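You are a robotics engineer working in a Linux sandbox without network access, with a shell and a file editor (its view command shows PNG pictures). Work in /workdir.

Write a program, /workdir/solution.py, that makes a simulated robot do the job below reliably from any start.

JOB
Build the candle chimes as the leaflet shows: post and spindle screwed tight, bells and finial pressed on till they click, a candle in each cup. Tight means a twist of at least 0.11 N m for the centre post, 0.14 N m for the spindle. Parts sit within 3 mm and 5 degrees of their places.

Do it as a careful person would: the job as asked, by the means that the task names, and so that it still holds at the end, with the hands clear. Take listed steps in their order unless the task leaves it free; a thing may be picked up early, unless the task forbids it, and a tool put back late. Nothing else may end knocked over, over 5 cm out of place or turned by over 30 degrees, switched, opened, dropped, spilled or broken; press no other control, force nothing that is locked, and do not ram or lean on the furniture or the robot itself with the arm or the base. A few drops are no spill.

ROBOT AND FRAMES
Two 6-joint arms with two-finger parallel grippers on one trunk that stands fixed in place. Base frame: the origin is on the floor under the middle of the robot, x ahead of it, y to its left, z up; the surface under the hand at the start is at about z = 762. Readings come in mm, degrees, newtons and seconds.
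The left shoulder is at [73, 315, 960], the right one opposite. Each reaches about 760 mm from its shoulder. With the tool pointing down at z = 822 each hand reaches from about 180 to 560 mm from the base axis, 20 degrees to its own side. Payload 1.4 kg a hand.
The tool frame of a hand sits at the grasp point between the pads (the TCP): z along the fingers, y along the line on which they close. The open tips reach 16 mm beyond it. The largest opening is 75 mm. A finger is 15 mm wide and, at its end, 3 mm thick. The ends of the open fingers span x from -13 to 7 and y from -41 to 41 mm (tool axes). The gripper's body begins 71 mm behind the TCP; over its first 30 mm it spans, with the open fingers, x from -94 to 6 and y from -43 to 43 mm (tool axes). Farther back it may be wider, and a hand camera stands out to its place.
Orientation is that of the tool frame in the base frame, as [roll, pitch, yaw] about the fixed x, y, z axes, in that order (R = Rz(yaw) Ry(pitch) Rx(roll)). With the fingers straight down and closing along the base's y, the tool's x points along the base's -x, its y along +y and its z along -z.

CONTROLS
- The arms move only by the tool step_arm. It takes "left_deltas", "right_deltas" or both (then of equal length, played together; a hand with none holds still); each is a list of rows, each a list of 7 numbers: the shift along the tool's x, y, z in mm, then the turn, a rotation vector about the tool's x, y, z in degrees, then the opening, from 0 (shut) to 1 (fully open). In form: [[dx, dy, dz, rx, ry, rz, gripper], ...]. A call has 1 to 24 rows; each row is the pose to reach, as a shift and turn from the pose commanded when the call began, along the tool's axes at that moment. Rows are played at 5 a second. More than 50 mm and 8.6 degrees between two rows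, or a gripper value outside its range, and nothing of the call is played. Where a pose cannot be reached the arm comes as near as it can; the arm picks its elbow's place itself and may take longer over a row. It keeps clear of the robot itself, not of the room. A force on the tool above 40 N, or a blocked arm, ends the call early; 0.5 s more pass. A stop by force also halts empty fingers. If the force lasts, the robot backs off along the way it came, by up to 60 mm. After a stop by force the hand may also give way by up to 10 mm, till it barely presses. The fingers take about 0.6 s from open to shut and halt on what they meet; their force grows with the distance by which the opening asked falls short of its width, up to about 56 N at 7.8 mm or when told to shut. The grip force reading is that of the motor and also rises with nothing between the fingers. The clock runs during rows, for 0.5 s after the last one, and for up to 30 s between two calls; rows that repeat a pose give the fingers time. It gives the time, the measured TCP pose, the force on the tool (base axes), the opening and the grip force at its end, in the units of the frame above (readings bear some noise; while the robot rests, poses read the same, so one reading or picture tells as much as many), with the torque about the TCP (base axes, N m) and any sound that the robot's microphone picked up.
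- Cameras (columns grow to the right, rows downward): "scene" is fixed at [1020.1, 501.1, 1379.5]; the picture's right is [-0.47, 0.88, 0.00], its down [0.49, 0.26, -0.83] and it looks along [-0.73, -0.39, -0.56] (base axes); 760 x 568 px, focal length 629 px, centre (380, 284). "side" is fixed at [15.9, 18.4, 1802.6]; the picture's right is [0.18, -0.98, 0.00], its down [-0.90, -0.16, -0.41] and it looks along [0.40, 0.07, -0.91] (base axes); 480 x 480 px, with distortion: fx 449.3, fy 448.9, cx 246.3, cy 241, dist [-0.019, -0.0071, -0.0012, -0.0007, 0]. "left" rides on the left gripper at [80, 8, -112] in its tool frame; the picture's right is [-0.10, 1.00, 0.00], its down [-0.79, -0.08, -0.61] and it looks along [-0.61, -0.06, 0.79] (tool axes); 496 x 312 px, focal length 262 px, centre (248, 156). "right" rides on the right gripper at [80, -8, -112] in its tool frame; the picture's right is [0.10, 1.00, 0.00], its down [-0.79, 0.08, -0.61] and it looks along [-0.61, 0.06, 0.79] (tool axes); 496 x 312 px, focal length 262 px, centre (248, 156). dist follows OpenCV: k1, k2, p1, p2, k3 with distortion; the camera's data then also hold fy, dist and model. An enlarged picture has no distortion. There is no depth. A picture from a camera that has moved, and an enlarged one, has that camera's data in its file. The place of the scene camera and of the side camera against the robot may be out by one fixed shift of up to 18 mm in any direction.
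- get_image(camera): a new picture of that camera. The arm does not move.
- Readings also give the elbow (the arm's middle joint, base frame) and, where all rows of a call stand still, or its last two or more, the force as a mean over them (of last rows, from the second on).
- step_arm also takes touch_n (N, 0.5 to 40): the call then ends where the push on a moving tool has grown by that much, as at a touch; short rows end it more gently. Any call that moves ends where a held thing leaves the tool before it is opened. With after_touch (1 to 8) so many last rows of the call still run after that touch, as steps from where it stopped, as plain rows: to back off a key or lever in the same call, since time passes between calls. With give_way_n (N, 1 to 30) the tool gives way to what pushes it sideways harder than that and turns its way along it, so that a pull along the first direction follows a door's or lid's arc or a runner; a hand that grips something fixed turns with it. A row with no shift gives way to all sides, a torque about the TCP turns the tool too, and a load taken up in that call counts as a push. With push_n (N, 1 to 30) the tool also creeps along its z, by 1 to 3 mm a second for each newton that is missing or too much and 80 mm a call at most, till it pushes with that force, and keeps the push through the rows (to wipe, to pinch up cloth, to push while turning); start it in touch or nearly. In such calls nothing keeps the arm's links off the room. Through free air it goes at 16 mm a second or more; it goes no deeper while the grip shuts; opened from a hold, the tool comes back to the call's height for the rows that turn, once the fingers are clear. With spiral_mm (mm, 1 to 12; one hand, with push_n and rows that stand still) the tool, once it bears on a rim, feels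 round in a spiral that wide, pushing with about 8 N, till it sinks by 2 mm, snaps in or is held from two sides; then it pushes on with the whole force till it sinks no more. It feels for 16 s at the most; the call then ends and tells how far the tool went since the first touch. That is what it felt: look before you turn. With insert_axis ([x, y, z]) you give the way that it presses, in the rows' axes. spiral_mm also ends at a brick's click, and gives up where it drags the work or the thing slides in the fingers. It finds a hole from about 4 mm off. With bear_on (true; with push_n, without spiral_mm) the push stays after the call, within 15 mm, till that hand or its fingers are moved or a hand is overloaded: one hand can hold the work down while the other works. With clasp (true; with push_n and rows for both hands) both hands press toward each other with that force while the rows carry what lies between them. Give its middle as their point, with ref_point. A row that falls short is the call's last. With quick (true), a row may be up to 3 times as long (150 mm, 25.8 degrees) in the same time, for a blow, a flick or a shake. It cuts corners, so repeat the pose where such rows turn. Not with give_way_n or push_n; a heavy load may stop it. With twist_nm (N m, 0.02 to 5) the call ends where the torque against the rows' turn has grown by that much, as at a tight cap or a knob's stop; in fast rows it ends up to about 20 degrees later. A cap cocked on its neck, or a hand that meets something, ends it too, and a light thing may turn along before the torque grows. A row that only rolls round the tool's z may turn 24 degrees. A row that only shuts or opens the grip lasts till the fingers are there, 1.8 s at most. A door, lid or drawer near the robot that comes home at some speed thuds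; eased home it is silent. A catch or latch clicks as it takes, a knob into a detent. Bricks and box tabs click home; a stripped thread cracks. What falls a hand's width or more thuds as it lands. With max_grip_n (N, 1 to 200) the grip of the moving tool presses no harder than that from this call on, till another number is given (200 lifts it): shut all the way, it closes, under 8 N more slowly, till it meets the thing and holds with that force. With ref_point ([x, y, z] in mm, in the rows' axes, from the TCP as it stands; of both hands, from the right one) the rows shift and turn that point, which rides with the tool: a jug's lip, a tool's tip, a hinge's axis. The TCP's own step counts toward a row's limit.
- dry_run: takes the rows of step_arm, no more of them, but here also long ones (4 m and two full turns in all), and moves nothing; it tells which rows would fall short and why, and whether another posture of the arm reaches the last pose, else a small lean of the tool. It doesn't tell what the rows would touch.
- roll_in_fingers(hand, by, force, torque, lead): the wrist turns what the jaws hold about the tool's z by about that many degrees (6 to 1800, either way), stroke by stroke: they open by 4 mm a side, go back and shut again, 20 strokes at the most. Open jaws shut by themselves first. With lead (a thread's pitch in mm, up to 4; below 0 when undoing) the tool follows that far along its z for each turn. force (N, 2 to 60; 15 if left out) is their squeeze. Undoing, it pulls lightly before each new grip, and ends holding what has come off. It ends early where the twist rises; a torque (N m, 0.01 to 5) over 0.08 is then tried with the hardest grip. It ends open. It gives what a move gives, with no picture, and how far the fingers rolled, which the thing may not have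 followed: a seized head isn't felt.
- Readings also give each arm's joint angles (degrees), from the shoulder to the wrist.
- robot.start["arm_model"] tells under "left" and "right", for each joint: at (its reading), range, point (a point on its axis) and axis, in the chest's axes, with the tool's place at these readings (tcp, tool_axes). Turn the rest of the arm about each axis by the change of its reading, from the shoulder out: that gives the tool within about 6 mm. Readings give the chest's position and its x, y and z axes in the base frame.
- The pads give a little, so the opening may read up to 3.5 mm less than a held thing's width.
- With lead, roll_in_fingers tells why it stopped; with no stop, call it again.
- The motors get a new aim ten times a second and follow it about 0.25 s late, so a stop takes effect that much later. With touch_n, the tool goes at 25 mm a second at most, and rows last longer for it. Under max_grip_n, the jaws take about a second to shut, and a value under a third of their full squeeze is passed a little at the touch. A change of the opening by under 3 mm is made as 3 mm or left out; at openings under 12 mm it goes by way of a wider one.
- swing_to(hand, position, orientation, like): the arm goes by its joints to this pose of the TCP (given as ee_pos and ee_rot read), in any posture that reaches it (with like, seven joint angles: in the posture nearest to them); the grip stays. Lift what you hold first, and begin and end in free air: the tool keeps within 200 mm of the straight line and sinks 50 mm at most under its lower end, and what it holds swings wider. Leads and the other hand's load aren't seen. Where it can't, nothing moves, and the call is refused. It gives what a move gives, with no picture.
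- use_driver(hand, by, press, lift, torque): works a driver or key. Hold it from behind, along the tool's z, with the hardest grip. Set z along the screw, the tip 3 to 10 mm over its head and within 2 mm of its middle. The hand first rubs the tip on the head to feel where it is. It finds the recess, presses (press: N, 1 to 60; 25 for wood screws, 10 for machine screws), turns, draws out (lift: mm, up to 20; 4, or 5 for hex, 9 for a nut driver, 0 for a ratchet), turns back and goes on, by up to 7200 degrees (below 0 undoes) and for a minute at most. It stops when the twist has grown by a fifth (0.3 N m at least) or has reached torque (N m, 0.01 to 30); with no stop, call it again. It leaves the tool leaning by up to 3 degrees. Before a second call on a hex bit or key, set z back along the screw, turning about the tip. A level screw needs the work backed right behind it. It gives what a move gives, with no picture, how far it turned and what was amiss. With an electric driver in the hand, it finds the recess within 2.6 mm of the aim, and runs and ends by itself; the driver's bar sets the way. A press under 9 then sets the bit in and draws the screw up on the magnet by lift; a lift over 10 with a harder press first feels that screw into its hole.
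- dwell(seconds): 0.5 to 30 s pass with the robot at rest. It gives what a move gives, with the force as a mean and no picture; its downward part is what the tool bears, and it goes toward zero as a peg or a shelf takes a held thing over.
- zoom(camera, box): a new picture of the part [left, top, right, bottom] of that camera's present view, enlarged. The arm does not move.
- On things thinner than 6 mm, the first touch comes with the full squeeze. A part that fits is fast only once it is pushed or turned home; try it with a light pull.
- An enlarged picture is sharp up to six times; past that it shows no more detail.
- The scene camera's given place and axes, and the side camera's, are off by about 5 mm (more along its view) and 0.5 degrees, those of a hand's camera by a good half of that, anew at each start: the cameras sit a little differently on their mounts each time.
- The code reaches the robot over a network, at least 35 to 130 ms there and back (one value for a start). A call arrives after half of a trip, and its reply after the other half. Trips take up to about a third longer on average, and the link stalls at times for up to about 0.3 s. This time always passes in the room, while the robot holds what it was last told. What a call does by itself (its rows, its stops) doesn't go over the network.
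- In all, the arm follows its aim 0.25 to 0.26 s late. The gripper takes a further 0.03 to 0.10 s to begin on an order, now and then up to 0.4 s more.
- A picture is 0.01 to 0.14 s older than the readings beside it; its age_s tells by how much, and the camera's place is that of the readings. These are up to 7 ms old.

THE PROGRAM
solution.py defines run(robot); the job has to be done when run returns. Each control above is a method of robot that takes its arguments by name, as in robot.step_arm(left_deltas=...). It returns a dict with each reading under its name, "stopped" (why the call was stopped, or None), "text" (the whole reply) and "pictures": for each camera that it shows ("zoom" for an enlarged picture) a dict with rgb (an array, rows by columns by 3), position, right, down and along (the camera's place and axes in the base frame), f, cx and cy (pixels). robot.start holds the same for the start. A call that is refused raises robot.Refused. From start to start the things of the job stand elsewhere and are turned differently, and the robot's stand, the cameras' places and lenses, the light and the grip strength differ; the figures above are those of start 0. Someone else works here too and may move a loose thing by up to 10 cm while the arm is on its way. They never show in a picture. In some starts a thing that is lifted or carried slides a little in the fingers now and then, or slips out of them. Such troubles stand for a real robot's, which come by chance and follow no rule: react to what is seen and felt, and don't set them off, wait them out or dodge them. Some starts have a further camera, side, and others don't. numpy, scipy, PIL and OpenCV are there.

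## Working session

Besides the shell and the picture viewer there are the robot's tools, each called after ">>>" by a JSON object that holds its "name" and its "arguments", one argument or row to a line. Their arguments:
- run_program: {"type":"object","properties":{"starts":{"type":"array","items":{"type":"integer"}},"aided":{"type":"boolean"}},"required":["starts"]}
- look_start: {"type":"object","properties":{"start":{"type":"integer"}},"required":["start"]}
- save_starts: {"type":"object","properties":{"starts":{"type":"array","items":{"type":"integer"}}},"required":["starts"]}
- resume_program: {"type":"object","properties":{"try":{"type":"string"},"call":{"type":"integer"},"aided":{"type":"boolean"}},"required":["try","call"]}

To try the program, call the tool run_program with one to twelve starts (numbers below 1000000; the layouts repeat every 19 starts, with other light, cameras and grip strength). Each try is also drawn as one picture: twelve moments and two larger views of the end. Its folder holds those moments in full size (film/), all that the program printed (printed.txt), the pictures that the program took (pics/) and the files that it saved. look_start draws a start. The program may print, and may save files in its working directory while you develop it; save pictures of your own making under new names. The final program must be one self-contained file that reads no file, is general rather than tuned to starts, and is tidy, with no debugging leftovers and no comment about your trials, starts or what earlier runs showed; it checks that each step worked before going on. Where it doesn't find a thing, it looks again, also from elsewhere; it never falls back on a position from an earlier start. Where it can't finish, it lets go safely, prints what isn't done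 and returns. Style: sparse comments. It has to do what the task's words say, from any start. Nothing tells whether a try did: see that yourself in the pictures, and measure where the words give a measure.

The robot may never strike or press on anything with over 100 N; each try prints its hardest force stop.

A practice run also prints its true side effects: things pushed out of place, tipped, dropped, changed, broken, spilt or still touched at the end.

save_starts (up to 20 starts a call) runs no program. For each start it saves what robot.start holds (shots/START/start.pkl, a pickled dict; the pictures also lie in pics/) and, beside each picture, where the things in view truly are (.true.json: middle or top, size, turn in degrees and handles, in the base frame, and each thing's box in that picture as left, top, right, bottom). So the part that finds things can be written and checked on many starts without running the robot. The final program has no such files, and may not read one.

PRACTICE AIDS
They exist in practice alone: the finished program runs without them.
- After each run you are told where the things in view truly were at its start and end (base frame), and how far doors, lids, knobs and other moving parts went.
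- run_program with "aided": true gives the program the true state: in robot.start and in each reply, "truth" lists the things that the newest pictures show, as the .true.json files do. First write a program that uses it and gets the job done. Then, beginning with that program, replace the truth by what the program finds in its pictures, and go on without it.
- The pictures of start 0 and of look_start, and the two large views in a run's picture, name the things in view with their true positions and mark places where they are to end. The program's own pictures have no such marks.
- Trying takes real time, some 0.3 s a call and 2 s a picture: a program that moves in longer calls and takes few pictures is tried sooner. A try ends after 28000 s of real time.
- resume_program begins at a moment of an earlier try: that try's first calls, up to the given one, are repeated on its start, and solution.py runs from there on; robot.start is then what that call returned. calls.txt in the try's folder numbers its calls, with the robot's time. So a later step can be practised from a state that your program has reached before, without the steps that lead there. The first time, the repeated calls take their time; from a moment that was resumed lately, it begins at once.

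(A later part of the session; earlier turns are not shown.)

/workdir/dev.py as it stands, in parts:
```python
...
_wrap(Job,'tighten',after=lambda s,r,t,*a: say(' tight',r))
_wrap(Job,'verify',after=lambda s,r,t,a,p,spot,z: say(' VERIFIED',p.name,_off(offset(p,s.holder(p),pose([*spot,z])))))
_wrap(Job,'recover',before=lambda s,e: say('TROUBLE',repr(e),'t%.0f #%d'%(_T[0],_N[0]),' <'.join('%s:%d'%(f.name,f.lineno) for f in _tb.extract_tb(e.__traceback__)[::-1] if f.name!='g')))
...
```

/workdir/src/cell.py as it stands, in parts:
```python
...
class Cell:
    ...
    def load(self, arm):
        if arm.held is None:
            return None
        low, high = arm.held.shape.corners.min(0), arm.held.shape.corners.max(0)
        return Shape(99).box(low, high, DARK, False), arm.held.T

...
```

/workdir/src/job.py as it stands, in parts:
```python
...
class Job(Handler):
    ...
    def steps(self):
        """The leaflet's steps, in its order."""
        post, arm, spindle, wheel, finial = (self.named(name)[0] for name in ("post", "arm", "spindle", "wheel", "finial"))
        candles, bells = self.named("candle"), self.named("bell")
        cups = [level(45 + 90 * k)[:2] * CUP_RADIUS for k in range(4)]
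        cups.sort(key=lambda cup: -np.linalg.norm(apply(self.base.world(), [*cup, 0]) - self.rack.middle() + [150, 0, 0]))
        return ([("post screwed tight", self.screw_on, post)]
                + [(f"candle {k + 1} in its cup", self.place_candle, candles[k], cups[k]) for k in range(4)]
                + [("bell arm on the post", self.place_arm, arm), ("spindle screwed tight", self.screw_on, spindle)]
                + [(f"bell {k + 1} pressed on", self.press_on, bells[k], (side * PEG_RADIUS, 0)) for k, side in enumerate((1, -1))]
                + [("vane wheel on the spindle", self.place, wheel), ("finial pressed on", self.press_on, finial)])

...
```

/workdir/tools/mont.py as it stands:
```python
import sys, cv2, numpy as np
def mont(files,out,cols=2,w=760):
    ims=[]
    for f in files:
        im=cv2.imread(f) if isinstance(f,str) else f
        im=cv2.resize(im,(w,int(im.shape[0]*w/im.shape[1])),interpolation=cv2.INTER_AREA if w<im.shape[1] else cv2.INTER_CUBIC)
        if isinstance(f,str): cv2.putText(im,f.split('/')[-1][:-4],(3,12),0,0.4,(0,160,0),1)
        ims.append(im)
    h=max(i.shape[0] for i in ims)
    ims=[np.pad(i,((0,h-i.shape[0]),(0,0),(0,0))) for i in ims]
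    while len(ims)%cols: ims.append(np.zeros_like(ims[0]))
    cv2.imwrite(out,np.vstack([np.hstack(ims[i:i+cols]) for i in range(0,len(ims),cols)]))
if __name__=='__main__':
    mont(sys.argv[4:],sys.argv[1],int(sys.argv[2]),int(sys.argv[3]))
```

```bash
cd /workdir && awk '/STEP 5/,/TROUBLE Trouble..no way/' runs/017_start3/log.txt | cut -c1-330 | head -40; echo; awk '/STEP 5/,/TROUBLE Trouble..no way/' runs/017_start11/log.txt | cut -c1-330 | head -40
```

```text
STEP 5 bell arm on the post 
-- take arm 
 OPTION of 3: 73 left [('lean 42 toward -105', array([ 201.2, -164.3,  780.3])), ('lean 42 toward -80', array([351.1,  30.8, 917.5]))] 
-- grasp left arm 
-- approach left arm 
  #389 t695 L1 0.0mm 0.0d g42 > 301.6 62.6 910.9 F1,0,-0 M0.01 op41.8 sq0   
 route left 4 cpu0.4 
  #390 t700 L16 262.1mm 54.4d g42 > 198.8 -163.7 824.5 F-0,2,1 M-0.02 op41.8 sq0   
-- check left arm 
   @391 left: fing 93/0.0 fing 67/0.0 arm 79/3.7 whee 84/0.5 
   @392 scene: arm 79/0.0 
   @393 scene: rack 91/0.0 whee 82/0.0 spin 78/0.0 fini 73/0.0 bell 73/0.0 bell 74/0.0 
  #394 t704 L5 25.9mm 0.3d g42 touch_=18 > 199.1 -163.9 810.1 F0,1,1 M-0.01 op41.6 sq0  {'left hand out of reach, approached as far as the arm can': "row 3 (row 3: the arm would meet the robot's body; short by 8.0 mm and 0.0 degrees)"} 
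  #395 t705 hand=left > 199.6 -163.9 810.5 F0,0,0 M-0.01 op41.6 sq0   
TROUBLE Trouble('the hand met something over the arm') t705 #395 approach:1562 <grasp:1573 <lift:1585 <take:1606 <bring:1708 <place:1733 <place_arm:1745 <persist:1925 
  #396 t706 L3 0.0mm 0.0d g42 > 199.6 -163.8 810.4 F-0,0,0 M0.01 op41.6 sq0   
  #397 t708 L4 30.8mm 0.1d g42 > 200.1 -162.7 835.5 F0,-1,-1 M-0.01 op41.8 sq0   
  #398 t710 L4 25.9mm 0.3d g42 > 200.0 -163.2 861.6 F1,0,-1 M-0.01 op41.8 sq0   
  #399 t711 L4 26.5mm 0.1d g42 > 200.4 -163.6 888.8 F-1,1,-1 M-0.02 op41.8 sq0   
  #400 t713 R3 2.0mm 0.2d g36 > 249.8 -471.3 982.8 F-0,-1,-0 M0.02 op37.1 sq0   
    TRUE base 348,30,779 y-79 t0 f762; candle 303,62,822 y-152 t0 f772; candle 380,76,822 y-69 t0 f772; candle 317,-16,822 y151 t1 f772; candle 394,-1,822 y-130 t0 f772; arm 198,-165,775 y-104 t0 f762; wheel 316,-227,806 y-100 t0 f762; post 348,30,853 y-56 t0 f784; spindle 340,198,773 y75 t90 f762; bell 558,354,777 y-163 t0 f762
BELIEF base 352,24,778 y9 t0; leaflet 616,40,894 y-77 t0; rack 387,363,775 y92 t0; candle 397,-7,821 y49 t0; candle 320,-20,821 y-30 t0; candle 384,69,821 y111 t0; candle 307,56,822 y28 t0; wheel 317,-233,806 y18 t0; post 352,24,852 y-27 t0; arm 199,-170,775 y74 t0; spindle 346,193,773 y176 t89; finial 252,204,770 y178 t95; bell
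-- take arm 
  #401 dry_run left hand would fall short: row 6 (row 6: the arm would meet the robot's body; short by 16.0 mm and 0.0 degrees; no clear posture reaches the last pose from here; it does with the tool turned by [2.0, 11.0, -9.0] degrees about the base axes) 
  #402 dry_run left hand would fall short: row 5, 6 (row 5: the arm would meet the robot's body; short by 7.0 mm and 1.0 degrees; no clear posture reaches the last pose from here; it does with the tool turned by [3.0, 13.0, -7.0] degrees about the base axes) 
 route left 4 cpu0.3 
  #403 t720 L24 632.8mm 146.8d g42 > 205.6 472.7 1014.5 F3,2,4 M0.02 op41.8 sq0   
  #404 t721 L3 56.6mm 0.5d g42 > 248.0 469.9 982.7 F-0,1,1 M-0.02 op41.8 sq0   
  #405 dry_run right hand would fall short: row 6 (row 6: the arm would meet the robot's body; short by 21.0 mm and 6.0 degrees; no clear posture reaches the last pose from here; it does with the tool turned by [-15.0, 26.0, 2.0] degrees about the base axes) 
 OPTION of 3: None 
 OPTION of 0: None 
TROUBLE Trouble('no way to take the arm') t721 #405 take:1605 <bring:1708 <place:1733 <place_arm:1745 <persist:1925 

STEP 5 bell arm on the post 
-- take arm 
  #400 dry_run left hand would fall short: row 6 (row 6: the arm would meet the robot's body; short by 13.0 mm and 5.0 degrees; no clear posture reaches the last pose from here; it does with the tool turned by [2.0, 13.0, -8.0] degrees about the base axes) 
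  #401 dry_run left hand would fall short: row 6 (row 6: the arm would meet the robot's body; short by 9.0 mm and 4.0 degrees; no clear posture reaches the last pose from here; it does with the tool turned by [1.0, 11.0, -11.0] degrees about the base axes) 
  #402 t651 L12 376.8mm 30.1d g28 > 247.8 469.9 985.7 F-0,0,-2 M-0.04 op28.4 sq0   
  #404 dry_run right hand would fall short: row 5, 6 (row 5: joint 6 at its end (1 is at the shoulder); short by 52.0 mm and 131.0 degrees; another posture of the arm reaches the last pose) 
  #405 dry_run right hand would fall short: row 6 (row 6: the arm would meet the robot's body; short by 13.0 mm and 5.0 degrees; no clear posture reaches the last pose from here; it does with the tool turned by [-8.0, 12.0, 3.0] degrees about the base axes) 
 OPTION of 4: None 
  #406 dry_run right hand would fall short: row 6 (row 6: the arm would meet the robot's body; short by 6.0 mm and 3.0 degrees; no clear posture reaches the last pose from here; it does with the tool turned by [-8.0, 13.0, 0.0] degrees about the base axes) 
 OPTION of 19: 103 right [('lean 12 toward 81', array([ 203.6, -240.5,  781.5])), ('lean 12 toward -39', array([359.3, -85.1, 781.5]))] 
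-- grasp right arm 
-- approach right arm 
  #409 t655 R1 0.0mm 0.0d g42 > 249.3 -469.1 984.8 F-1,0,0 M0.01 op42.0 sq0   
 route right 3 cpu0.3 
  #410 t661 R22 276.1mm 122.3d g42 > 203.6 -242.0 824.4 F0,0,1 M-0.01 op42.0 sq0   
-- check right arm 
   @411 right: fing 82/0.1 fing 78/0.1 arm 79/3.1 whee 77/0.3 
   @412 scene: arm 88/0.0 
   @413 scene: rack 79/0.1 whee 86/0.0 spin 72/0.0 fini 83/0.0 bell 72/0.0 bell 83/0.0 
  #414 t665 R5 30.8mm 0.5d g42 touch_=18 > 204.5 -241.0 819.8 F1,-1,1 M-0.01 op42.0 sq0  {'right hand out of reach, approached as far as the arm can': "row 2 (row 2: the arm would meet the robot's body; short by 9.0 mm and 0.0 degrees)"} 
  #415 t666 hand=right > 204.5 -241.2 819.9 F1,-0,-0 M-0.02 op42.0 sq0   
TROUBLE Trouble('the hand met something over the arm') t666 #415 approach:1562 <grasp:1573 <lift:1585 <take:1601 <bring:1708 <place:1733 <place_arm:1745 <persist:1925 
  #416 t667 L3 1.9mm 0.5d g28 > 247.0 469.9 985.9 F1,1,2 M-0.04 op28.4 sq0   
  #417 t669 L2 0.0mm 0.0d g36 > 246.6 470.4 986.1 F-0,0,-1 M0.01 op35.6 sq0   
  #418 t670 R3 0.1mm 0.1d g42 > 204.5 -241.2 819.8 F-0,0,1 M-0.02 op42.0 sq0   
  #419 t672 R4 30.3mm 0.2d g42 > 203.8 -241.6 848.5 F-0,0,-1 M0.02 op42.0 sq0   
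    TRUE base 303,69,779 y86 t0 f762; candle 267,111,822 y-33 t0 f772; candle 346,106,822 y-74 t2 f772; candle 261,33,822 y-173 t0 f772; candle 339,27,822 y-133 t0 f772; arm 202,-241,775 y-100 t0 f762; wheel 335,-252,806 y162 t0 f762; post 303,69,853 y-59 t0 f784; spindle 176,-49,773 y-147 t90 f762; bell 232,199,777 y-149 t0 f76
BELIEF base 301,71,778 y86 t0; leaflet 592,-160,894 y-73 t0; rack 375,293,774 y90 t0; candle 337,30,822 y47 t0; candle 259,35,822 y7 t0; candle 343,108,822 y106 t1; candle 264,113,822 y146 t0; wheel 337,-249,806 y42 t0; post 301,71,852 y-32 t0; arm 203,-240,775 y81 t0; spindle 174,-48,772 y163 t89; finial 448,275,770 y-97 t94; b
-- take arm 
  #420 t676 R18 262.3mm 121.9d g42 > 249.9 -468.7 985.0 F0,1,-1 M0.04 op42.0 sq0   
  #421 dry_run left hand would fall short: row 6 (row 6: the arm would meet the robot's body; short by 14.0 mm and 2.0 degrees; no clear posture reaches the last pose from here; it does with the tool turned by [2.0, 13.0, -8.0] degrees about the base axes) 
  #422 dry_run left hand would fall short: row 6 (row 6: the arm would meet the robot's body; short by 12.0 mm and 2.0 degrees; no clear posture reaches the last pose from here; it does with the tool turned by [1.0, 11.0, -11.0] degrees about the base axes) 
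  #423 dry_run right hand would fall short: row 6 (row 6: the arm would meet the robot's body; short by 7.0 mm and 3.0 degrees; no clear posture reaches the last pose from here; it does with the tool turned by [-8.0, 12.0, -2.0] degrees about the base axes) 
  #424 dry_run right hand would fall short: row 6 (row 6: the arm would meet the robot's body; short by 19.0 mm and 8.0 degrees; no clear posture reaches the last pose from here; it does with the tool turned by [-8.0, 12.0, 3.0] degrees about the base axes) 
 OPTION of 4: None 
  #425 dry_run right hand would fall short: row 6 (row 6: the arm would meet the robot's body; short by 12.0 mm and 5.0 degrees; no clear posture reaches the last pose from here; it does with the tool turned by [-8.0, 13.0, 0.0] degrees about the base axes) 
  #426 dry_run right hand would fall short: row 6 (row 6: the arm would meet the robot's body; short by 7.0 mm and 3.0 degrees; no clear posture reaches the last pose from here; it does with the tool turned by [-8.0, 12.0, -2.0] degrees about the base axes) 
  #427 dry_run right hand would fall short: row 6 (row 6: the arm would meet the robot's body; short by 7.0 mm and 3.0 degrees; no clear posture reaches the last pose from here; it does with the tool turned by [-8.0, 12.0, -2.0] degrees about the base axes) 
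  #428 dry_run right hand would fall short: row 6 (row 6: the arm would meet the robot's body; short by 12.0 mm and 5.0 degrees; no clear posture reaches the last pose from here; it does with the tool turned by [-8.0, 13.0, 0.0] degrees about the base axes) 
  #429 dry_run right hand would fall short: row 6 (row 6: the arm would meet the robot's body; short by 12.0 mm and 5.0 degrees; no clear posture reaches the last pose from here; it does with the tool turned by [-8.0, 13.0, 0.0] degrees about the base axes) 
```

```bash
cd /workdir && sed -n 1,125p runs/017_start7/log.txt | cut -c1-200
```

```text
  #1 t2 R4 95.1mm 15.8d g75 > 230.2 -132.6 988.9 F2,-0,-0 M-0.03 op75.0 sq0   
 chart right @2 
 guess base 0.72 at [378.7 -39.6 762. ] cpu0.0 
   @3 right: base 86/4.9 base 60/5.1 base 55/5.1 base 54/5.0 base 60/4.6 base 85/4.9 
 confirm base True [376.1 -37.  778.6] 
  #4 t5 R5 49.6mm 24.9d g75 > 250.2 -91.0 999.5 F-0,-0,0 M0.05 op75.0 sq0   
 chart right @5 
   @5 right: base 75/3.8 
  #6 t7 R6 37.7mm 28.3d g75 > 285.6 -90.7 990.5 F0,-0,0 M-0.02 op75.0 sq0   
 chart right @7 
  #8 t10 R12 380.8mm 66.2d g75 > 249.8 -469.5 984.9 F3,-1,1 M-0.06 op75.0 sq0   
  #9 t13 L11 343.0mm 15.6d g75 > 229.8 129.2 992.6 F-1,1,-0 M0.00 op75.0 sq0   
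 chart left @10 
   @10 left: base 85/16.2 
  #11 t16 L5 51.8mm 26.1d g75 > 249.8 89.2 1000.3 F-0,-1,1 M-0.06 op75.0 sq0   
 chart left @12 
   @12 left: base 86/9.6 
  #13 t18 L6 38.6mm 28.8d g75 > 286.0 89.2 990.2 F1,-0,2 M-0.01 op75.0 sq0   
 chart left @14 
   @14 left: base 87/1.4 
  #15 t22 L13 393.2mm 67.1d g75 > 250.9 470.6 983.5 F0,-1,-0 M0.02 op75.0 sq0   
 chart scene @16 
   @16 scene: base 82/15.1 
 chart side @17 
   @17 side: base 89/7.2 
 chart scene @18 
   @18 scene: base 82/0.2 
 guess rack 0.74 at [572.3 206.9 762. ] cpu2.3 
   @19 scene: rack 78/5.2 cand 85/0.2 cand 87/0.3 cand 85/0.3 cand 87/0.3 
 confirm rack True [571.1 207.5 775. ] 
 guess wheel 0.70 at [ 455.9 -309.3  762. ] cpu0.4 
   @20 scene: whee 67/2.9 whee 69/2.9 whee 76/2.8 
 confirm wheel True [ 458.6 -309.8  806.5] 
 guess post 0.80 at [ 497.1 -185.7  762. ] cpu0.1 
   @21 scene: post 78/3.5 post 83/3.5 post 82/3.5 
 confirm post True [ 498.  -189.   830.5] 
 guess arm 0.84 at [543.4 -53.8 762. ] cpu1.1 
   @22 scene: arm 83/0.9 
 confirm arm True [542.6 -54.3 775.2] 
 guess spindle 0.64 at [ 290.4 -164.9  772.4] cpu1.4 
   @23 scene: spin 92/2.2 spin 18/3.1 spin 26/2.7 
 confirm spindle True [ 330.  -175.7  772.8] 
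 guess finial 0.87 at [369.8 290.8 773.1] cpu1.1 
   @24 scene: fini 93/2.5 fini 26/3.5 
 confirm finial True [386.2 306.6 771.6] 
 guess bell 0.58 at [445.4 286.9 762. ] cpu0.1 
   @25 scene: bell 57/0.9 
 confirm bell False  
   @26 scene: bell 66/1.6 
 confirm bell False  
 guess bell 0.58 at [445.4 286.9 762. ] cpu0.1 
   @27 scene: bell 57/0.9 
 confirm bell False  
   @28 scene: bell 64/1.6 
 confirm bell False  
 chart side @29 
   @29 side: base 90/0.9 whee 79/3.0 post 67/0.2 arm 80/0.8 
 guess bell 0.65 at [443.6 285.2 762. ] cpu0.1 
   @30 side: bell 74/2.5 
 confirm bell True [446.  286.1 777. ] 
 guess bell 0.64 at [384.8 134.9 762. ] cpu0.1 
   @31 side: bell 80/2.1 
 confirm bell True [382.7 135.2 777. ] 
  #32 t44 L16 473.4mm 88.5d g75 > 307.6 18.7 931.4 F1,1,0 M-0.01 op75.0 sq0   
   @33 left: fing 97/1.2 base 88/2.8 arm 93/0.6 spin 83/0.6 
  #34 t47 L10 83.7mm 56.1d g75 > 387.5 39.7 937.6 F-1,0,-1 M0.05 op75.0 sq0   
   @35 left: fing 95/0.2 base 90/1.2 post 95/0.4 
  #36 t52 L18 141.9mm 110.2d g75 > 297.5 -64.3 936.9 F-2,4,-1 M-0.05 op75.0 sq0   
   @37 left: fing 96/0.2 base 90/3.5 
  #38 t57 L18 551.7mm 34.5d g75 > 248.3 470.1 984.6 F2,1,0 M0.05 op75.0 sq0   
  #39 t60 R13 384.2mm 80.2d g75 > 296.9 -99.0 930.4 F0,-0,0 M-0.02 op75.0 sq0   
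   @40 right: fing 87/1.6 base 88/0.8 arm 87/0.3 bell 86/0.3 
  #41 t63 R10 90.4mm 58.7d g75 > 343.8 -25.2 955.9 F-2,-1,-1 M-0.01 op75.0 sq0   
   @42 right: fing 91/0.2 base 90/0.4 
  #43 t68 R20 68.8mm 110.3d g75 > 372.4 -86.5 954.7 F1,2,1 M-0.03 op75.0 sq0   
   @44 right: fing 92/0.1 base 83/2.5 
BELIEF base 380,-45,778 y-4 t0; leaflet 724,-132,894 y-84 t0; rack 572,205,775 y89 t0; candle 571,138,818 y89 t0; candle 572,183,818 y89 t0; candle 572,228,817 y89 t0; candle 573,273,817 y89 t0; wheel
CHECKPOINT 0 call 44 t68 cpu38 
STEP 0 post screwed tight 
-- start_thread post 
-- take post 
 OPTION of 4: 98 right [('lean 15 toward 15', array([ 495. , -191.4,  848. ])), ('lean 15 toward 35', array([377.4, -47.2, 874. ]))] 
-- grasp right post 
-- approach right post 
  #47 t74 R1 0.0mm 0.0d g44 > 370.0 -85.2 955.7 F-1,0,-0 M0.01 op44.0 sq0   
  #48 t78 R14 168.9mm 79.8d g44 > 496.9 -190.3 931.4 F-7,-1,-3 M0.04 op44.0 sq0   
-- check right post 
   @49 right: fing 95/0.5 post 77/3.1 arm 84/1.5 
   @50 scene: post 82/0.1 
   @51 scene: base 81/0.0 rack 89/0.0 arm 79/0.0 spin 74/0.0 fini 78/0.1 bell 59/0.6 bell 66/0.0 
  #52 t82 R10 71.5mm 1.7d g44 touch_=18 > 494.6 -191.7 864.1 F0,0,-0 M-0.01 op44.0 sq0   
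   @53 right: fing 83/2.1 fing 78/0.1 post 79/0.7 base 90/0.7 whee 83/0.3 arm 85/0.1 
  #54 t84 R3 15.6mm 0.4d g44 touch_=18 > 494.7 -191.6 848.9 F1,0,0 M0.05 op44.0 sq0   
   @55 right: fing 75/0.2 fing 73/0.1 post 82/0.2 
  #56 t85 R2 1.7mm 0.4d g44 > 494.5 -192.0 848.2 F-1,0,-1 M0.02 op44.0 sq0   
  #57 t86 R2 0.7mm 0.1d g44 > 494.0 -191.1 848.2 F0,-0,0 M0.04 op44.0 sq0   
  #58 t89 R3 0.0mm 0.0d g0 max_gr=25 > 494.0 -192.1 845.6 F1,-0,1 M0.02 op20.0 sq22   
  #59 t91 R6 47.7mm 0.5d g0 > 492.8 -191.8 887.0 F-0,-1,1 M-0.02 op14.8 sq22 row 6 (right): the held thing left the tool; the commanded pose is now the measured one  
   @60 right: fing 69/0.1 fing 66/0.1 post 17/1.4 post 25/23.1 
 in hand 1.2,0.0,2.3 tilt 0.2 yaw 0 
 route right 3 cpu0.2 
  #61 t94 R10 188.9mm 20.1d g0 > 395.8 -31.6 914.3 F3,3,5 M0.03 op14.8 sq22   
-- enter right base 
   @62 right: fing 64/0.1 fing 75/0.0 base 89/1.9 post 20/0.9 post 20/14.1 arm 82/0.8 fini 71/1.1 bell 68/0.2 bell 73/0.3 
   @63 scene: base 83/0.1 post 40/6.0 post 55/10.8 
  #64 t97 R7 3.8mm 5.4d g0 > 393.0 -30.9 914.3 F6,4,6 M0.03 op14.8 sq23   
  #65 t99 R7 8.8mm 1.8d g0 > 394.1 -31.5 913.1 F-0,-0,5 M-0.09 op14.8 sq22   
  #66 t101 R7 1.7mm 0.2d g0 > 394.9 -30.6 912.6 F-0,1,4 M-0.03 op14.8 sq23   
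  #67 t103 R7 0.3mm 0.1d g0 > 391.2 -33.4 907.2 F4,4,6 M-0.03 op14.8 sq23   
  #68 t105 R6 2.0mm 0.2d g0 > 391.2 -33.9 906.7 F-2,-1,5 M-0.08 op14.8 sq22   
   @69 right: fing 60/0.0 fing 72/0.0 base 95/1.6 post 15/2.4 post 17/4.1 arm 81/0.7 fini 75/0.3 bell 65/0.2 bell 72/0.1 
   @70 scene: base 85/0.1 post 34/0.9 post 61/5.9 
  #71 t108 R5 2.7mm 3.5d g0 > 389.4 -30.4 907.4 F-2,-2,4 M0.02 op14.8 sq22   
  #72 t109 R5 2.3mm 0.4d g0 > 390.4 -31.6 907.2 F0,-0,6 M0.01 op14.8 sq22   
  #73 t111 R5 0.7mm 0.2d g0 > 389.3 -29.9 906.8 F-3,-3,5 M0.01 op14.8 sq23   
  #74 t112 R5 1.5mm 0.2d g0 > 391.5 -30.7 907.2 F1,2,7 M-0.04 op14.8 sq22   
  #75 t114 R6 0.7mm 0.0d g0 > 391.5 -30.7 907.1 F0,2,5 M-0.01 op14.8 sq22   
   @76 right: fing 59/0.1 fing 68/0.0 base 92/1.5 post 22/8.9 post 29/9.6 arm 84/0.2 fini 76/0.6 bell 67/0.2 bell 70/0.1 
   @77 scene: base 84/0.1 post 34/1.2 post 53/6.1 
  #78 t116 R5 4.0mm 1.6d g0 > 393.2 -29.4 906.1 F-1,1,6 M-0.07 op14.8 sq22   
  #79 t118 R5 0.5mm 0.3d g0 > 394.4 -29.2 905.9 F0,1,4 M-0.06 op14.8 sq22   
  #80 t120 R6 0.6mm 0.1d g0 > 395.0 -28.7 906.1 F3,4,6 M0.04 op14.8 sq22   
  #81 t122 R6 0.2mm 0.1d g0 > 395.3 -29.2 905.5 F-2,1,6 M-0.04 op14.8 sq23   
  #82 t123 R6 0.4mm 0.1d g0 > 395.7 -29.2 905.5 F-2,1,5 M-0.04 op14.8 sq22   
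```

```bash
cd /workdir && python3 tools/mont.py /tmp/m.png 3 500 runs/017_start7/v0055_right.jpg runs/017_start7/v0060_right.jpg runs/017_start7/v0063_scene.jpg; awk '/STEP 6/,/-- enter/' runs/017_start12/log.txt | cut -c1-220 | head -90; python3 - <<'EOF'
import pickle
f=open('/workdir/runs/017_start7/calls.pkl','rb')
while True:
    n,name,a,r=pickle.load(f)
    if n==59: print(r['text'][:1500]); break
EOF
```

```text
STEP 6 spindle screwed tight 
-- start_thread spindle 
-- take spindle 
 OPTION of 5: 84 right [('lean 11 toward -270', array([ 468. , -330.6,  781.1])), ('lean 78 toward 32', array([401. , -26. , 927.4]))] 
-- grasp right spindle 
-- approach right spindle 
  #612 t976 R1 0.0mm 0.0d g45 > 403.9 -24.9 960.7 F0,0,1 M0.02 op45.1 sq0   
 route right 3 cpu0.2 
  #613 t980 R14 347.9mm 30.2d g45 > 465.3 -331.5 825.3 F-1,1,1 M-0.02 op45.1 sq0   
-- check right spindle 
   @614 right: fing 88/0.0 fing 81/0.0 spin 77/3.7 
   @615 scene: spin 79/0.1 
 chart right @616 
 guess spindle 0.74 at [ 468.1 -338.8  772.4] cpu0.2 
   @617 right: spin 74/2.1 spin 41/0.4 
 confirm spindle False  
   @618 scene: whee 85/0.0 bell 75/0.0 rack 91/0.1 
  #619 t986 R5 25.3mm 1.8d g45 touch_=18 > 466.8 -331.2 797.9 F-1,0,-0 M0.04 op45.1 sq0   
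   @620 right: fing 81/0.0 fing 76/0.0 spin 78/0.9 
  #621 t988 R3 13.4mm 1.2d g45 touch_=18 > 466.7 -331.6 784.4 F-2,-1,0 M0.02 op45.1 sq0   
   @622 right: fing 77/0.0 fing 71/0.0 spin 71/0.9 spin 74/1.1 
  #623 t990 R2 2.5mm 0.1d g45 > 466.8 -331.7 781.7 F-1,0,0 M-0.02 op45.1 sq0   
  #624 t991 R2 0.9mm 0.1d g45 > 467.1 -331.4 781.3 F-1,-1,0 M0.02 op45.1 sq0   
  #625 t993 R2 0.7mm 0.2d g45 > 467.6 -331.2 781.9 F3,0,-1 M-0.08 op45.1 sq0   
  #626 t995 R3 0.0mm 0.0d g0 max_gr=30 > 469.2 -330.4 781.2 F0,-1,0 M0.04 op21.3 sq26   
  #627 t998 R6 48.6mm 0.3d g0 > 467.9 -329.7 823.6 F-0,-1,-0 M-0.01 op0.0 sq0 row 6 (right): the held thing left the tool; the commanded pose is now the measured one  
TROUBLE Trouble('the spindle has slipped out') t998 #627 command:867 <play:891 <rise:1000 <lift:1586 <take:1606 <bring:1708 <start_thread:1763 <screw_on:1877 <persist:1925 
  #628 t999 L3 1.9mm 0.1d g36 > 252.4 475.2 986.5 F-0,-1,-0 M0.00 op35.6 sq0   
  #629 t1000 L2 0.0mm 0.0d g36 > 252.5 475.2 986.5 F-2,-2,-0 M0.00 op35.6 sq0   
  #630 t1002 R3 0.1mm 0.1d g0 > 467.7 -329.6 823.7 F0,0,-0 M-0.02 op0.0 sq0   
  #631 t1003 R2 0.0mm 0.0d g36 > 466.8 -329.7 823.9 F-0,0,1 M0.00 op35.9 sq0   
  #632 t1005 R4 31.1mm 0.1d g36 > 465.8 -330.1 851.2 F1,1,-0 M0.01 op35.9 sq0   
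  #633 t1006 R4 28.0mm 0.4d g36 > 464.9 -330.8 879.3 F2,0,-1 M0.00 op35.9 sq0   
 chart scene @634 
   @634 scene: whee 85/0.0 arm 71/0.1 
 guess spindle 0.68 at [ 495.7 -339.7  772.4] cpu0.6 
   @635 scene: spin 92/4.6 spin 17/4.8 spin 50/3.0 
 confirm spindle True [ 493.7 -300.3  772.7] 
    TRUE base 414,-23,779 y168 t0 f762; candle 384,24,822 y-109 t0 f772; candle 461,7,822 y-83 t0 f772; candle 368,-53,822 y140 t0 f772; candle 445,-69,822 y-143 t0 f772; arm 414,-23,912 y-102 t0 f899; wheel 318,-309,806
BELIEF base 408,-21,778 y78 t0; leaflet 664,-124,894 y-84 t0; wheel 311,-308,806 y111 t0; bell 309,158,777 y1 t0; rack 414,270,774 y67 t0; candle 438,-67,822 y35 t0; candle 361,-51,822 y-43 t0; candle 455,8,822 y97 t0; c
-- start_thread spindle 
-- take spindle 
 OPTION of 5: 83 right [('lean 22 toward 86', array([ 492. , -327.9,  781.4])), ('lean 68 toward 38', array([401.3, -26.7, 929.8]))] 
-- grasp right spindle 
-- approach right spindle 
  #638 t1012 R1 0.0mm 0.0d g45 > 465.7 -329.6 881.5 F-0,-0,-0 M0.00 op45.1 sq0   
  #639 t1013 R3 63.6mm 11.5d g45 > 493.0 -325.3 825.5 F-5,-1,0 M0.03 op45.1 sq0   
-- check right spindle 
   @640 right: fing 80/0.0 fing 81/0.0 spin 79/0.8 
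   @641 scene: spin 77/0.0 
 chart right @642 
 guess spindle 0.68 at [ 492.9 -341.7  772.4] cpu0.2 
   @643 scene: whee 85/0.0 bell 80/0.0 rack 92/0.1 bell 63/0.0 
  #644 t1018 R5 31.4mm 0.5d g45 touch_=18 > 492.2 -326.9 797.3 F-0,0,1 M0.03 op45.1 sq0   
   @645 right: fing 77/0.0 fing 74/0.0 spin 84/1.5 
  #646 t1020 R3 14.3mm 0.4d g45 touch_=18 > 490.9 -327.8 784.1 F-1,-1,1 M-0.01 op45.1 sq0   
   @647 right: fing 72/0.0 fing 73/0.0 spin 69/0.8 spin 70/0.8 
  #648 t1022 R2 3.1mm 0.4d g45 > 491.9 -327.8 782.6 F1,1,2 M-0.05 op45.1 sq0   
  #649 t1023 R2 0.5mm 0.2d g45 > 492.0 -327.8 782.6 F1,1,1 M-0.04 op45.1 sq0   
  #650 t1024 R2 0.4mm 0.2d g45 > 491.8 -327.9 782.5 F-1,-0,1 M-0.05 op45.1 sq0   
  #651 t1027 R3 0.0mm 0.0d g0 max_gr=30 > 491.7 -328.2 782.5 F-1,1,-0 M0.01 op20.0 sq27   
  #652 t1029 R6 51.9mm 0.3d g0 > 490.9 -327.5 824.5 F4,1,-1 M-0.03 op0.0 sq31 row 6 (right): the held thing left the tool; the commanded pose is now the measured one  
TROUBLE Trouble('the spindle has slipped out') t1029 #652 command:867 <play:891 <rise:1000 <lift:1586 <take:1606 <bring:1708 <start_thread:1763 <screw_on:1877 <persist:1925 
  #653 t1031 L3 1.3mm 0.0d g36 > 252.8 475.6 987.2 F0,-1,-0 M0.08 op35.6 sq0   
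  #654 t1032 L2 0.0mm 0.0d g36 > 252.8 475.7 987.2 F-1,-0,-0 M0.02 op35.6 sq0   
  #655 t1034 R3 1.0mm 0.3d g0 > 488.1 -328.6 823.0 F-1,0,-1 M0.00 op0.0 sq31   
  #656 t1035 R2 0.0mm 0.0d g36 > 487.8 -328.8 823.4 F-0,-0,-0 M0.00 op35.9 sq0   
  #657 t1036 R4 29.9mm 0.4d g36 > 486.4 -328.5 853.3 F-0,0,-0 M0.05 op35.9 sq0   
  #658 t1038 R4 30.1mm 0.1d g36 > 485.1 -329.8 880.3 F1,0,-2 M-0.01 op35.9 sq0   
 chart scene @659 
   @659 scene: whee 85/0.0 arm 76/0.1 
 guess spindle 0.70 at [ 463.3 -330.8  772.4] cpu0.6 
   @660 scene: spin 92/1.2 spin 24/3.0 spin 24/8.5 
 confirm spindle True [ 474.3 -293.6  772.8] 
    TRUE base 414,-23,779 y168 t0 f762; candle 384,24,822 y-109 t0 f772; candle 461,7,822 y-83 t0 f772; candle 368,-53,822 y140 t0 f772; candle 445,-69,822 y-143 t0 f772; arm 414,-23,912 y-102 t0 f899; wheel 318,-309,806
BELIEF base 408,-21,778 y78 t0; leaflet 664,-124,894 y-84 t0; wheel 311,-308,806 y111 t0; bell 309,158,777 y1 t0; rack 414,269,774 y67 t0; candle 438,-67,822 y35 t0; candle 361,-52,822 y-43 t0; candle 454,8,822 y97 t0; c
-- start_thread spindle 
-- take spindle 
 OPTION of 4: 83 right [('lean 21 toward 74', array([ 466.7, -320.2,  781.4])), ('lean 68 toward 35', array([400.9, -26.4, 929.8]))] 
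-- grasp right spindle 
-- approach right spindle 
  #663 t1042 R1 0.0mm 0.0d g45 > 484.7 -329.5 882.8 F-1,1,-0 M-0.01 op45.1 sq0   
  #664 t1044 R4 66.7mm 12.1d g45 > 465.1 -322.4 827.2 F-1,0,0 M0.02 op45.1 sq0   
-- check right spindle 
   @665 right: fing 79/0.0 fing 77/0.0 spin 85/1.6 
   @666 scene: spin 86/0.2 
 chart right @667 
 guess spindle 0.72 at [ 467.3 -323.   762. ] cpu0.3 
   @668 scene: whee 85/0.0 bell 77/0.0 rack 92/0.1 bell 65/0.0 
  #669 t1049 R5 28.6mm 0.1d g45 touch_=18 > 464.9 -321.1 798.3 F-0,-1,2 M0.01 op45.1 sq0   
time_s: 90.9
left_ee_pos: [251.0, 477.1, 986.2]
left_ee_rot: [177.1, 10.3, -141.7]
left_contact_force: [0.3, 0.3, -0.6]
left_wrist_torque: [-0.03, -0.01, -0.02]
left_opening: 75.0
left_gripper_force: 0.1
left_joint angles: [-40.8, -2.6, 0.0, 105.0, 67.3, 92.5, -2.5]
left_elbow: [66.1, 305.2, 1224.0]
right_ee_pos: [497.3, -191.1, 886.9]
right_ee_rot: [-180.0, 15.1, -165.5]
right_contact_force: [-0.4, -1.3, 0.7]
right_wrist_torque: [0.02, 0.0, -0.02]
right_opening: 14.8
right_gripper_force: 22.1
right_joint angles: [14.0, 37.6, 0.0, 74.9, 52.3, 89.9, -0.5]
right_elbow: [236.0, -256.1, 1168.9]
right joints allow a turn about the tool's z of: [120.0, -120.0]
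chest position: [-0.0, -0.1, 960.0]
chest axes: [[1.0, 0.0, 0.0], [0.0, 1.0, 0.0], [0.0, 0.0, 1.0]]
stopped in row 6 (right hand): the held thing left the tool; the commanded pose is now the measured one
```

View /tmp/m.png

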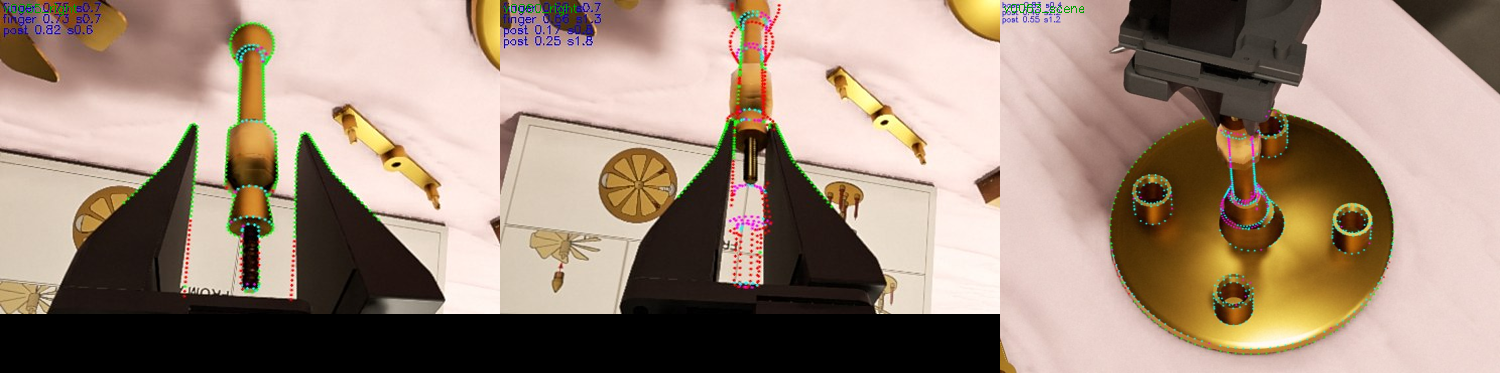

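```bash
cd /workdir && grep -H "left the tool\|thud" runs/01[67]_start*/log.txt | cut -c10-200; grep -H "in hand" runs/017_start*/log.txt | awk '{print $1,$4,$6,$8}' | sed 's/runs.017_//; s/.log.txt://' | awk '{a[$1]=a[$1]" | "$2" t"$3} END{for(k in a) print k,a[k]}'; echo; grep -H " hover\| sunk" runs/017_start*/log.txt | grep -v start7 | sed 's/runs.017_//; s/.log.txt://' | awk '/sunk/{a[$1]=a[$1]" | "$3} END{for(k in a) print k,a[k]}'
```

```text
start12/log.txt:  #627 t998 R6 48.6mm 0.3d g0 > 467.9 -329.7 823.6 F-0,-1,-0 M-0.01 op0.0 sq0 row 6 (right): the held thing left the tool; the commanded pose is now the measured one  
start12/log.txt:  #652 t1029 R6 51.9mm 0.3d g0 > 490.9 -327.5 824.5 F4,1,-1 M-0.03 op0.0 sq31 row 6 (right): the held thing left the tool; the commanded pose is now the measured one  
start7/log.txt:  #59 t91 R6 47.7mm 0.5d g0 > 492.8 -191.8 887.0 F-0,-1,1 M-0.02 op14.8 sq22 row 6 (right): the held thing left the tool; the commanded pose is now the measured one  
start1  | 0.3,1.1,1.9 t0.7 | -0.8,-1.9,1.6 t0.6 | -1.1,-1.0,1.5 t1.0 | -0.8,-0.7,2.3 t0.7 | 0.2,-0.5,-0.1 t0.1 | -0.5,0.1,1.7 t0.3 | 0.7,0.1,-0.7 t0.9 | 0.5,1.6,-0.3 t1.5 | -0.7,-0.0,-1.2 t0.4 | 0.1,-0.4,0.6 t0.2 | -1.8,-0.2,2.2 t0.5 | -0.3,-0.0,2.5 t0.3
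start3  | 1.3,1.8,2.2 t0.3 | -0.1,0.5,-0.0 t0.4 | -0.5,-0.0,0.1 t1.2 | -0.4,1.0,0.9 t0.5 | -0.3,-1.0,0.5 t0.4
start4  | 0.8,1.0,3.4 t0.7 | -0.4,-1.4,0.6 t0.7 | 0.8,0.7,2.6 t0.5 | 1.0,1.4,-0.4 t0.7 | -0.4,-0.4,2.8 t0.3 | 0.3,-0.0,1.1 t0.5 | -0.6,-0.0,0.7 t0.1 | -1.0,0.1,-0.6 t0.6 | 0.3,-0.4,-0.2 t0.9 | 0.4,-0.1,0.1 t0.5 | 0.0,0.7,2.1 t0.4 | 0.5,-0.1,-0.7 t0.7
start5  | -0.1,-0.0,1.8 t0.1 | -0.4,-1.2,0.9 t0.8 | -1.0,-2.1,2.5 t0.8 | -0.3,-0.8,1.3 t0.3 | -0.7,0.2,2.4 t0.7 | 0.4,0.0,-0.3 t0.6 | -1.3,0.0,1.2 t0.6 | -0.7,0.1,1.5 t0.6 | 2.6,-1.1,1.0 t1.3 | 0.7,0.1,-0.4 t0.5 | -0.4,-0.6,2.8 t0.1
start6  | 0.5,0.4,2.1 t0.3 | -0.3,-1.5,0.7 t0.5 | -0.3,-0.7,1.1 t0.3 | -0.2,-1.2,1.6 t0.4 | -0.2,-1.7,0.9 t0.5 | 0.1,-0.0,2.3 t0.0 | -0.1,0.2,-0.9 t0.5 | -0.7,-0.2,0.5 t0.6 | 0.8,-0.0,-0.0 t0.7 | -0.2,-0.2,-0.6 t0.3 | 0.1,-0.6,3.6 t0.0 | -0.3,0.4,-0.5 t1.4 | 0.5,-0.2,0.9 t0.4
start7  | 1.2,0.0,2.3 t0.2
start8  | 0.7,1.2,0.4 t0.5 | -0.4,-1.2,1.3 t0.4 | -1.0,-1.5,1.3 t0.9 | -1.8,0.1,2.2 t0.9 | 0.9,-2.7,1.6 t0.7 | 1.7,0.1,0.1 t1.3 | -0.7,-0.0,1.7 t0.1 | -1.1,-0.1,-0.4 t0.6 | 1.7,0.3,-0.1 t1.0 | 2.3,-0.7,-0.0 t1.6 | -0.2,-0.0,2.6 t0.2 | 0.3,0.1,-1.3 t2.7 | 0.4,-0.0,-0.0 t0.2
start11  | 0.7,1.6,1.8 t0.4 | -0.3,1.6,1.1 t1.7 | 0.3,2.6,0.8 t1.7 | -0.4,-0.1,1.1 t0.3 | 0.3,-0.6,1.8 t0.2
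start9  | 1.2,0.0,3.3 t0.2 | -0.4,-1.5,-2.3 t0.6 | 0.9,-1.6,1.4 t1.6 | -0.6,-1.4,2.7 t0.3 | -0.3,-2.1,1.0 t1.0 | -0.4,-0.8,0.7 t0.2 | -0.3,0.1,0.8 t0.3
start12  | 1.5,0.1,3.1 t0.2 | 0.1,-1.7,3.1 t0.4 | 0.2,-1.6,2.1 t0.5 | -0.5,-1.0,1.4 t0.6 | 0.7,-1.0,0.0 t0.1 | -2.5,3.3,1.4 t2.4 | 0.4,0.6,0.5 t0.3 | -0.8,-1.0,1.3 t0.2 | 3.0,0.7,3.3 t1.6 | -0.3,0.1,1.1 t0.2 | 0.8,0.0,1.1 t0.3 | 0.8,-0.6,-0.6 t0.6 | -4.9,1.2,-0.7 t3.6 | -0.6,-3.7,2.2 t0.5 | 0.9,0.2,0.8 t1.2

start1  | -0.0,0.3,-0.4 | 1.1,-0.4,0.1 | 0.5,-0.1,-0.2 | -0.2,-0.1,-0.7 | 0.2,-1.7,-0.5 | -0.0,-0.4,-0.2 | -0.1,-0.2,-0.4 | -0.5,0.8,-0.4 | 0.4,-0.2,0.3 | -0.0,-1.0,-0.2 | 0.3,-0.2,0.4 | 0.8,-0.2,0.2
start3  | 1.0,0.8,-0.8 | 0.5,-0.3,0.2 | 0.7,0.3,-0.3 | -0.2,-0.5,0.0 | 0.9,-0.6,-0.6
start4  | -0.2,-0.4,-0.5 | -0.2,0.2,-0.5 | 0.1,-0.1,-0.1 | 0.0,0.2,-0.3 | 0.2,-0.0,0.1 | 1.1,-0.8,0.5 | -0.2,-0.1,-0.3 | 0.8,-0.1,-0.1 | 0.5,-0.1,0.7 | 0.3,-0.7,0.3 | -1.1,-1.4,-0.2 | 1.2,-0.7,0.3
start5  | 0.0,0.0,-0.9 | -0.0,-0.0,0.2 | -0.1,-0.2,-0.4 | -1.0,-0.7,-1.1 | -1.1,0.9,-0.7 | 0.2,-0.4,0.0 | -0.2,0.5,-0.9 | -0.4,-0.3,-0.7 | 0.2,-0.9,0.5 | 0.1,0.8,0.3 | -0.4,-0.9,-0.9
start6  | -0.1,-0.6,-0.2 | 0.5,-0.0,-0.7 | -0.8,-1.0,-0.3 | 0.1,0.2,-0.6 | 0.6,-1.1,-0.6 | -0.1,-0.5,-0.0 | 0.8,0.4,-0.6 | 1.1,0.1,2.4 | -0.3,1.1,-0.1 | 0.9,-0.3,-0.3 | 0.7,-0.0,0.5 | 0.6,-1.2,-0.1 | -0.4,0.2,0.1 | 1.5,-0.5,0.8
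start8  | 0.4,0.6,-0.7 | -0.2,0.3,-0.6 | -0.3,-0.6,-0.4 | -1.0,-0.2,-0.7 | 0.5,-1.9,-0.5 | 0.5,-0.8,-0.7 | -0.5,-0.3,-0.3 | 0.4,0.5,-0.6 | 0.3,0.4,-0.0 | 0.9,0.2,0.9 | -0.3,-0.4,0.1 | 0.4,0.7,-0.3 | 1.5,-0.4,-0.1
start11  | 0.1,0.1,-0.1 | 0.4,0.4,-1.3 | -0.2,0.1,-0.6 | -0.2,-0.5,-0.2 | -0.4,-0.3,-0.0
start9  | -0.0,-0.2,-0.4 | -0.7,-1.1,-0.5 | 0.2,0.7,0.0 | 0.7,-0.6,-0.7 | 0.8,-0.2,-1.1 | -0.2,-0.8,-0.7 | -0.0,-0.0,0.6
start12  | -0.0,0.7,-0.4 | 0.3,0.8,-0.8 | -0.1,-0.1,-2.5 | -0.4,-0.4,-0.9 | 2.1,-1.8,-0.7 | 0.3,-0.9,-0.8 | 0.1,0.3,-0.5 | 0.2,-0.1,0.2 | 0.8,-0.6,-0.0 | -0.8,-1.0,0.6 | 0.2,0.8,0.2 | 1.0,0.0,-0.4 | 1.0,-0.1,0.7 | -0.6,0.0,0.1 | 0.9,-0.6,0.3
```

```bash
cd /workdir && for s in 12 9 4 6 8 1; do echo start $s; grep -E "^(STEP [1-4]| sunk| VERIFIED cand|TROUBLE|    TRUE cand|STEP 5)" runs/017_start$s/log.txt | awk '/STEP 1/,/STEP 5/' | cut -c1-150 | sed 's/VERIFIED//; s/yaw.*//; s/in its cup//; s/TRUE.*//' | tr '\n' ' ' | tr -s ' '; echo; done; grep -B22 -m1 "TROUBLE" runs/017_start12/log.txt | cut -c1-170
```

```text
start 12
STEP 1 candle 1 sunk 0.3,0.8,-0.8 tilt 0.1 candle -0.3,-0.1,-0.1 tilt 0.2 STEP 2 candle 2 sunk -0.1,-0.1,-2.5 tilt 0.1 candle 0.2,-0.1,-0.0 tilt 0.3 STEP 3 candle 3 sunk -0.4,-0.4,-0.9 tilt 0.2 candle -0.5,-0.2,-0.1 tilt 0.3 STEP 4 candle 4 sunk 2.1,-1.8,-0.7 tilt 0.6 TROUBLE Trouble("the candle doesn't sit right") t694 #404 verify:1729 <leave:1721 <place:1733 <place_candle:1738 <persist:1925 sunk 0.3,-0.9,-0.8 tilt 0.3 candle -0.9,-0.4,-0.5 tilt 3.0 sunk 0.1,0.3,-0.5 tilt 0.2 TROUBLE Trouble("the candle doesn't sit right") t804 #481 verify:1729 <leave:1721 <place:1733 <place_candle:1738 <persist:1925 sunk 0.2,-0.1,0.2 tilt 0.3 TROUBLE Trouble("the candle doesn't sit right") t861 #524 verify:1729 <leave:1721 <place:1733 <place_candle:1738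 <persist:1925 sunk 0.8,-0.6,-0.0 tilt 0.2 candle -0.2,-0.3,-0.1 tilt 0.6 STEP 5 bell arm on the post STEP 10 finial pressed on sunk 0.9,-0.6,0.3 tilt 0.8 
start 9
STEP 1 candle 1 sunk -0.7,-1.1,-0.5 tilt 0.3 TROUBLE Trouble("the candle doesn't sit right") t465 #247 verify:1729 <leave:1721 <place:1733 <place_candle:1738 <persist:1925 sunk 0.2,0.7,0.0 tilt 0.1 candle -0.5,-0.1,0.0 tilt 0.6 STEP 2 candle 2 sunk 0.7,-0.6,-0.7 tilt 0.0 candle 0.1,0.8,-0.1 tilt 2.1 STEP 3 candle 3 sunk 0.8,-0.2,-1.1 tilt 0.1 candle -0.1,-0.9,-0.1 tilt 0.3 STEP 4 candle 4 sunk -0.2,-0.8,-0.7 tilt 0.4 candle 0.6,0.7,-0.1 tilt 0.5 STEP 5 bell arm on the post 
start 4
STEP 1 candle 1 sunk -0.2,0.2,-0.5 tilt 0.2 candle -0.3,0.1,-0.1 tilt 0.2 STEP 2 candle 2 sunk 0.1,-0.1,-0.1 tilt 0.0 candle 1.0,-0.2,-0.2 tilt 1.5 STEP 3 candle 3 sunk 0.0,0.2,-0.3 tilt 0.3 candle 0.5,0.3,-0.4 tilt 0.3 STEP 4 candle 4 sunk 0.2,-0.0,0.1 tilt 0.0 candle -0.5,-0.3,0.1 tilt 0.3 STEP 5 bell arm on the post STEP 10 finial pressed on sunk 1.2,-0.7,0.3 tilt 0.6 
start 6
STEP 1 candle 1 sunk 0.5,-0.0,-0.7 tilt 0.1 candle -0.0,0.5,-0.1 tilt 1.3 STEP 2 candle 2 sunk -0.8,-1.0,-0.3 tilt 0.1 candle 0.5,-0.4,0.1 tilt 0.3 STEP 3 candle 3 sunk 0.1,0.2,-0.6 tilt 0.1 candle 0.3,0.2,-0.2 tilt 0.1 STEP 4 candle 4 sunk 0.6,-1.1,-0.6 tilt 0.1 candle 0.3,-0.8,-0.3 tilt 0.3 STEP 5 bell arm on the post STEP 10 finial pressed on sunk -0.4,0.2,0.1 tilt 0.1 sunk 1.5,-0.5,0.8 tilt 0.9 
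start 8
STEP 1 candle 1 sunk -0.2,0.3,-0.6 tilt 0.0 candle -0.2,-0.4,-0.1 tilt 0.1 STEP 2 candle 2 sunk -0.3,-0.6,-0.4 tilt 0.2 candle -0.5,-0.1,-0.2 tilt 0.4 STEP 3 candle 3 sunk -1.0,-0.2,-0.7 tilt 0.1 candle 0.1,-0.1,-0.3 tilt 0.3 STEP 4 candle 4 sunk 0.5,-1.9,-0.5 tilt 0.5 candle -0.5,-1.0,-0.1 tilt 4.0 sunk 0.5,-0.8,-0.7 tilt 0.4 candle -1.2,-0.6,-0.2 tilt 2.2 STEP 5 bell arm on the post STEP 10 finial pressed on sunk 0.4,0.7,-0.3 tilt 0.3 sunk 1.5,-0.4,-0.1 tilt 0.8 
start 1
STEP 1 candle 1 sunk 1.1,-0.4,0.1 tilt 0.2 candle -0.4,-0.2,-0.0 tilt 0.3 STEP 2 candle 2 sunk 0.5,-0.1,-0.2 tilt 0.1 candle 0.4,0.2,-0.0 tilt 0.6 STEP 3 candle 3 sunk -0.2,-0.1,-0.7 tilt 0.2 candle -0.5,-0.2,-0.2 tilt 0.2 STEP 4 candle 4 sunk 0.2,-1.7,-0.5 tilt 0.5 candle 0.5,-0.5,0.1 tilt 0.5 STEP 5 bell arm on the post STEP 10 finial pressed on sunk 0.3,-0.2,0.4 tilt 0.4 sunk 0.8,-0.2,0.2 tilt 0.8 
-- enter left base 
   @387 left: fing 41/0.0 fing 82/0.0 base 84/1.8 cand 70/0.5 cand 69/0.9 whee 55/0.5 spin 72/1.5 cand 94/0.0 cand 92/0.4 cand 92/0.3 post 75/0.1 
  #388 t672 L3 10.9mm 0.6d g0 > 373.8 27.3 869.0 F0,-0,1 M-0.02 op11.9 sq10   
  #389 t673 L1 3.0mm 0.3d g0 > 372.4 29.6 866.0 F3,-2,1 M0.00 op11.9 sq10   
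   @390 left: fing 41/0.0 fing 82/0.0 base 84/1.0 cand 65/0.4 cand 63/0.7 whee 54/0.3 spin 73/0.1 cand 96/0.0 cand 93/0.1 cand 92/0.1 post 65/0.4 
  #391 t676 L1 1.1mm 0.3d g0 > 372.6 29.1 865.9 F3,-3,-0 M0.07 op11.9 sq9   
 hover 0.2,0.2,20.4 tilt 0.1 yaw -0 
  #392 t677 L2 3.5mm 0.1d g0 > 372.6 28.2 864.2 F-0,0,1 M0.00 op11.9 sq10   
  #393 t678 L3 3.8mm 0.1d g0 > 373.6 27.9 861.0 F-0,1,3 M-0.02 op11.9 sq10   
  #394 t680 L3 3.9mm 0.1d g0 > 375.0 27.7 860.8 F-0,1,2 M0.01 op11.9 sq10   
  #395 t682 L5 5.0mm 0.3d g0 > 374.1 29.0 852.8 F-2,2,-0 M0.04 op11.9 sq10   
  #396 t683 L2 2.5mm 0.2d g0 > 373.3 27.8 850.9 F-2,2,-1 M-0.03 op11.9 sq10   
  #397 t684 L3 3.2mm 0.2d g0 > 373.8 28.1 849.6 F1,-1,0 M-0.05 op11.9 sq10   
  #398 t686 L4 3.5mm 0.1d g0 > 374.2 28.4 845.1 F-0,0,1 M0.02 op11.9 sq9   
  #399 t687 L3 3.0mm 0.1d g0 > 374.7 28.3 844.7 F-3,3,3 M0.10 op11.9 sq9   
 sunk 2.1,-1.8,-0.7 tilt 0.6 yaw -0 
   @400 left: fing 39/0.0 fing 83/0.0 base 81/1.2 cand 61/0.2 cand 67/2.2 
-- release left base 
  #401 t689 L1 5.0mm 0.8d g0 > 374.4 27.0 845.7 F-0,1,1 M0.02 op11.9 sq10   
  #402 t691 L3 0.0mm 0.0d g28 > 373.9 27.8 844.3 F-1,0,1 M0.00 op28.9 sq0   
  #403 t694 L8 69.1mm 0.7d g28 > 373.0 28.1 905.1 F-0,0,-1 M0.00 op28.9 sq0   
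   @404 left: fing 84/0.0 fing 83/0.0 base 85/0.9 cand 87/1.4 spin 80/0.7 cand 86/0.0 cand 94/0.1 cand 94/0.1 post 65/0.1 
TROUBLE Trouble("the candle doesn't sit right") t694 #404 verify:1729 <leave:1721 <place:1733 <place_candle:1738 <persist:1925 
```

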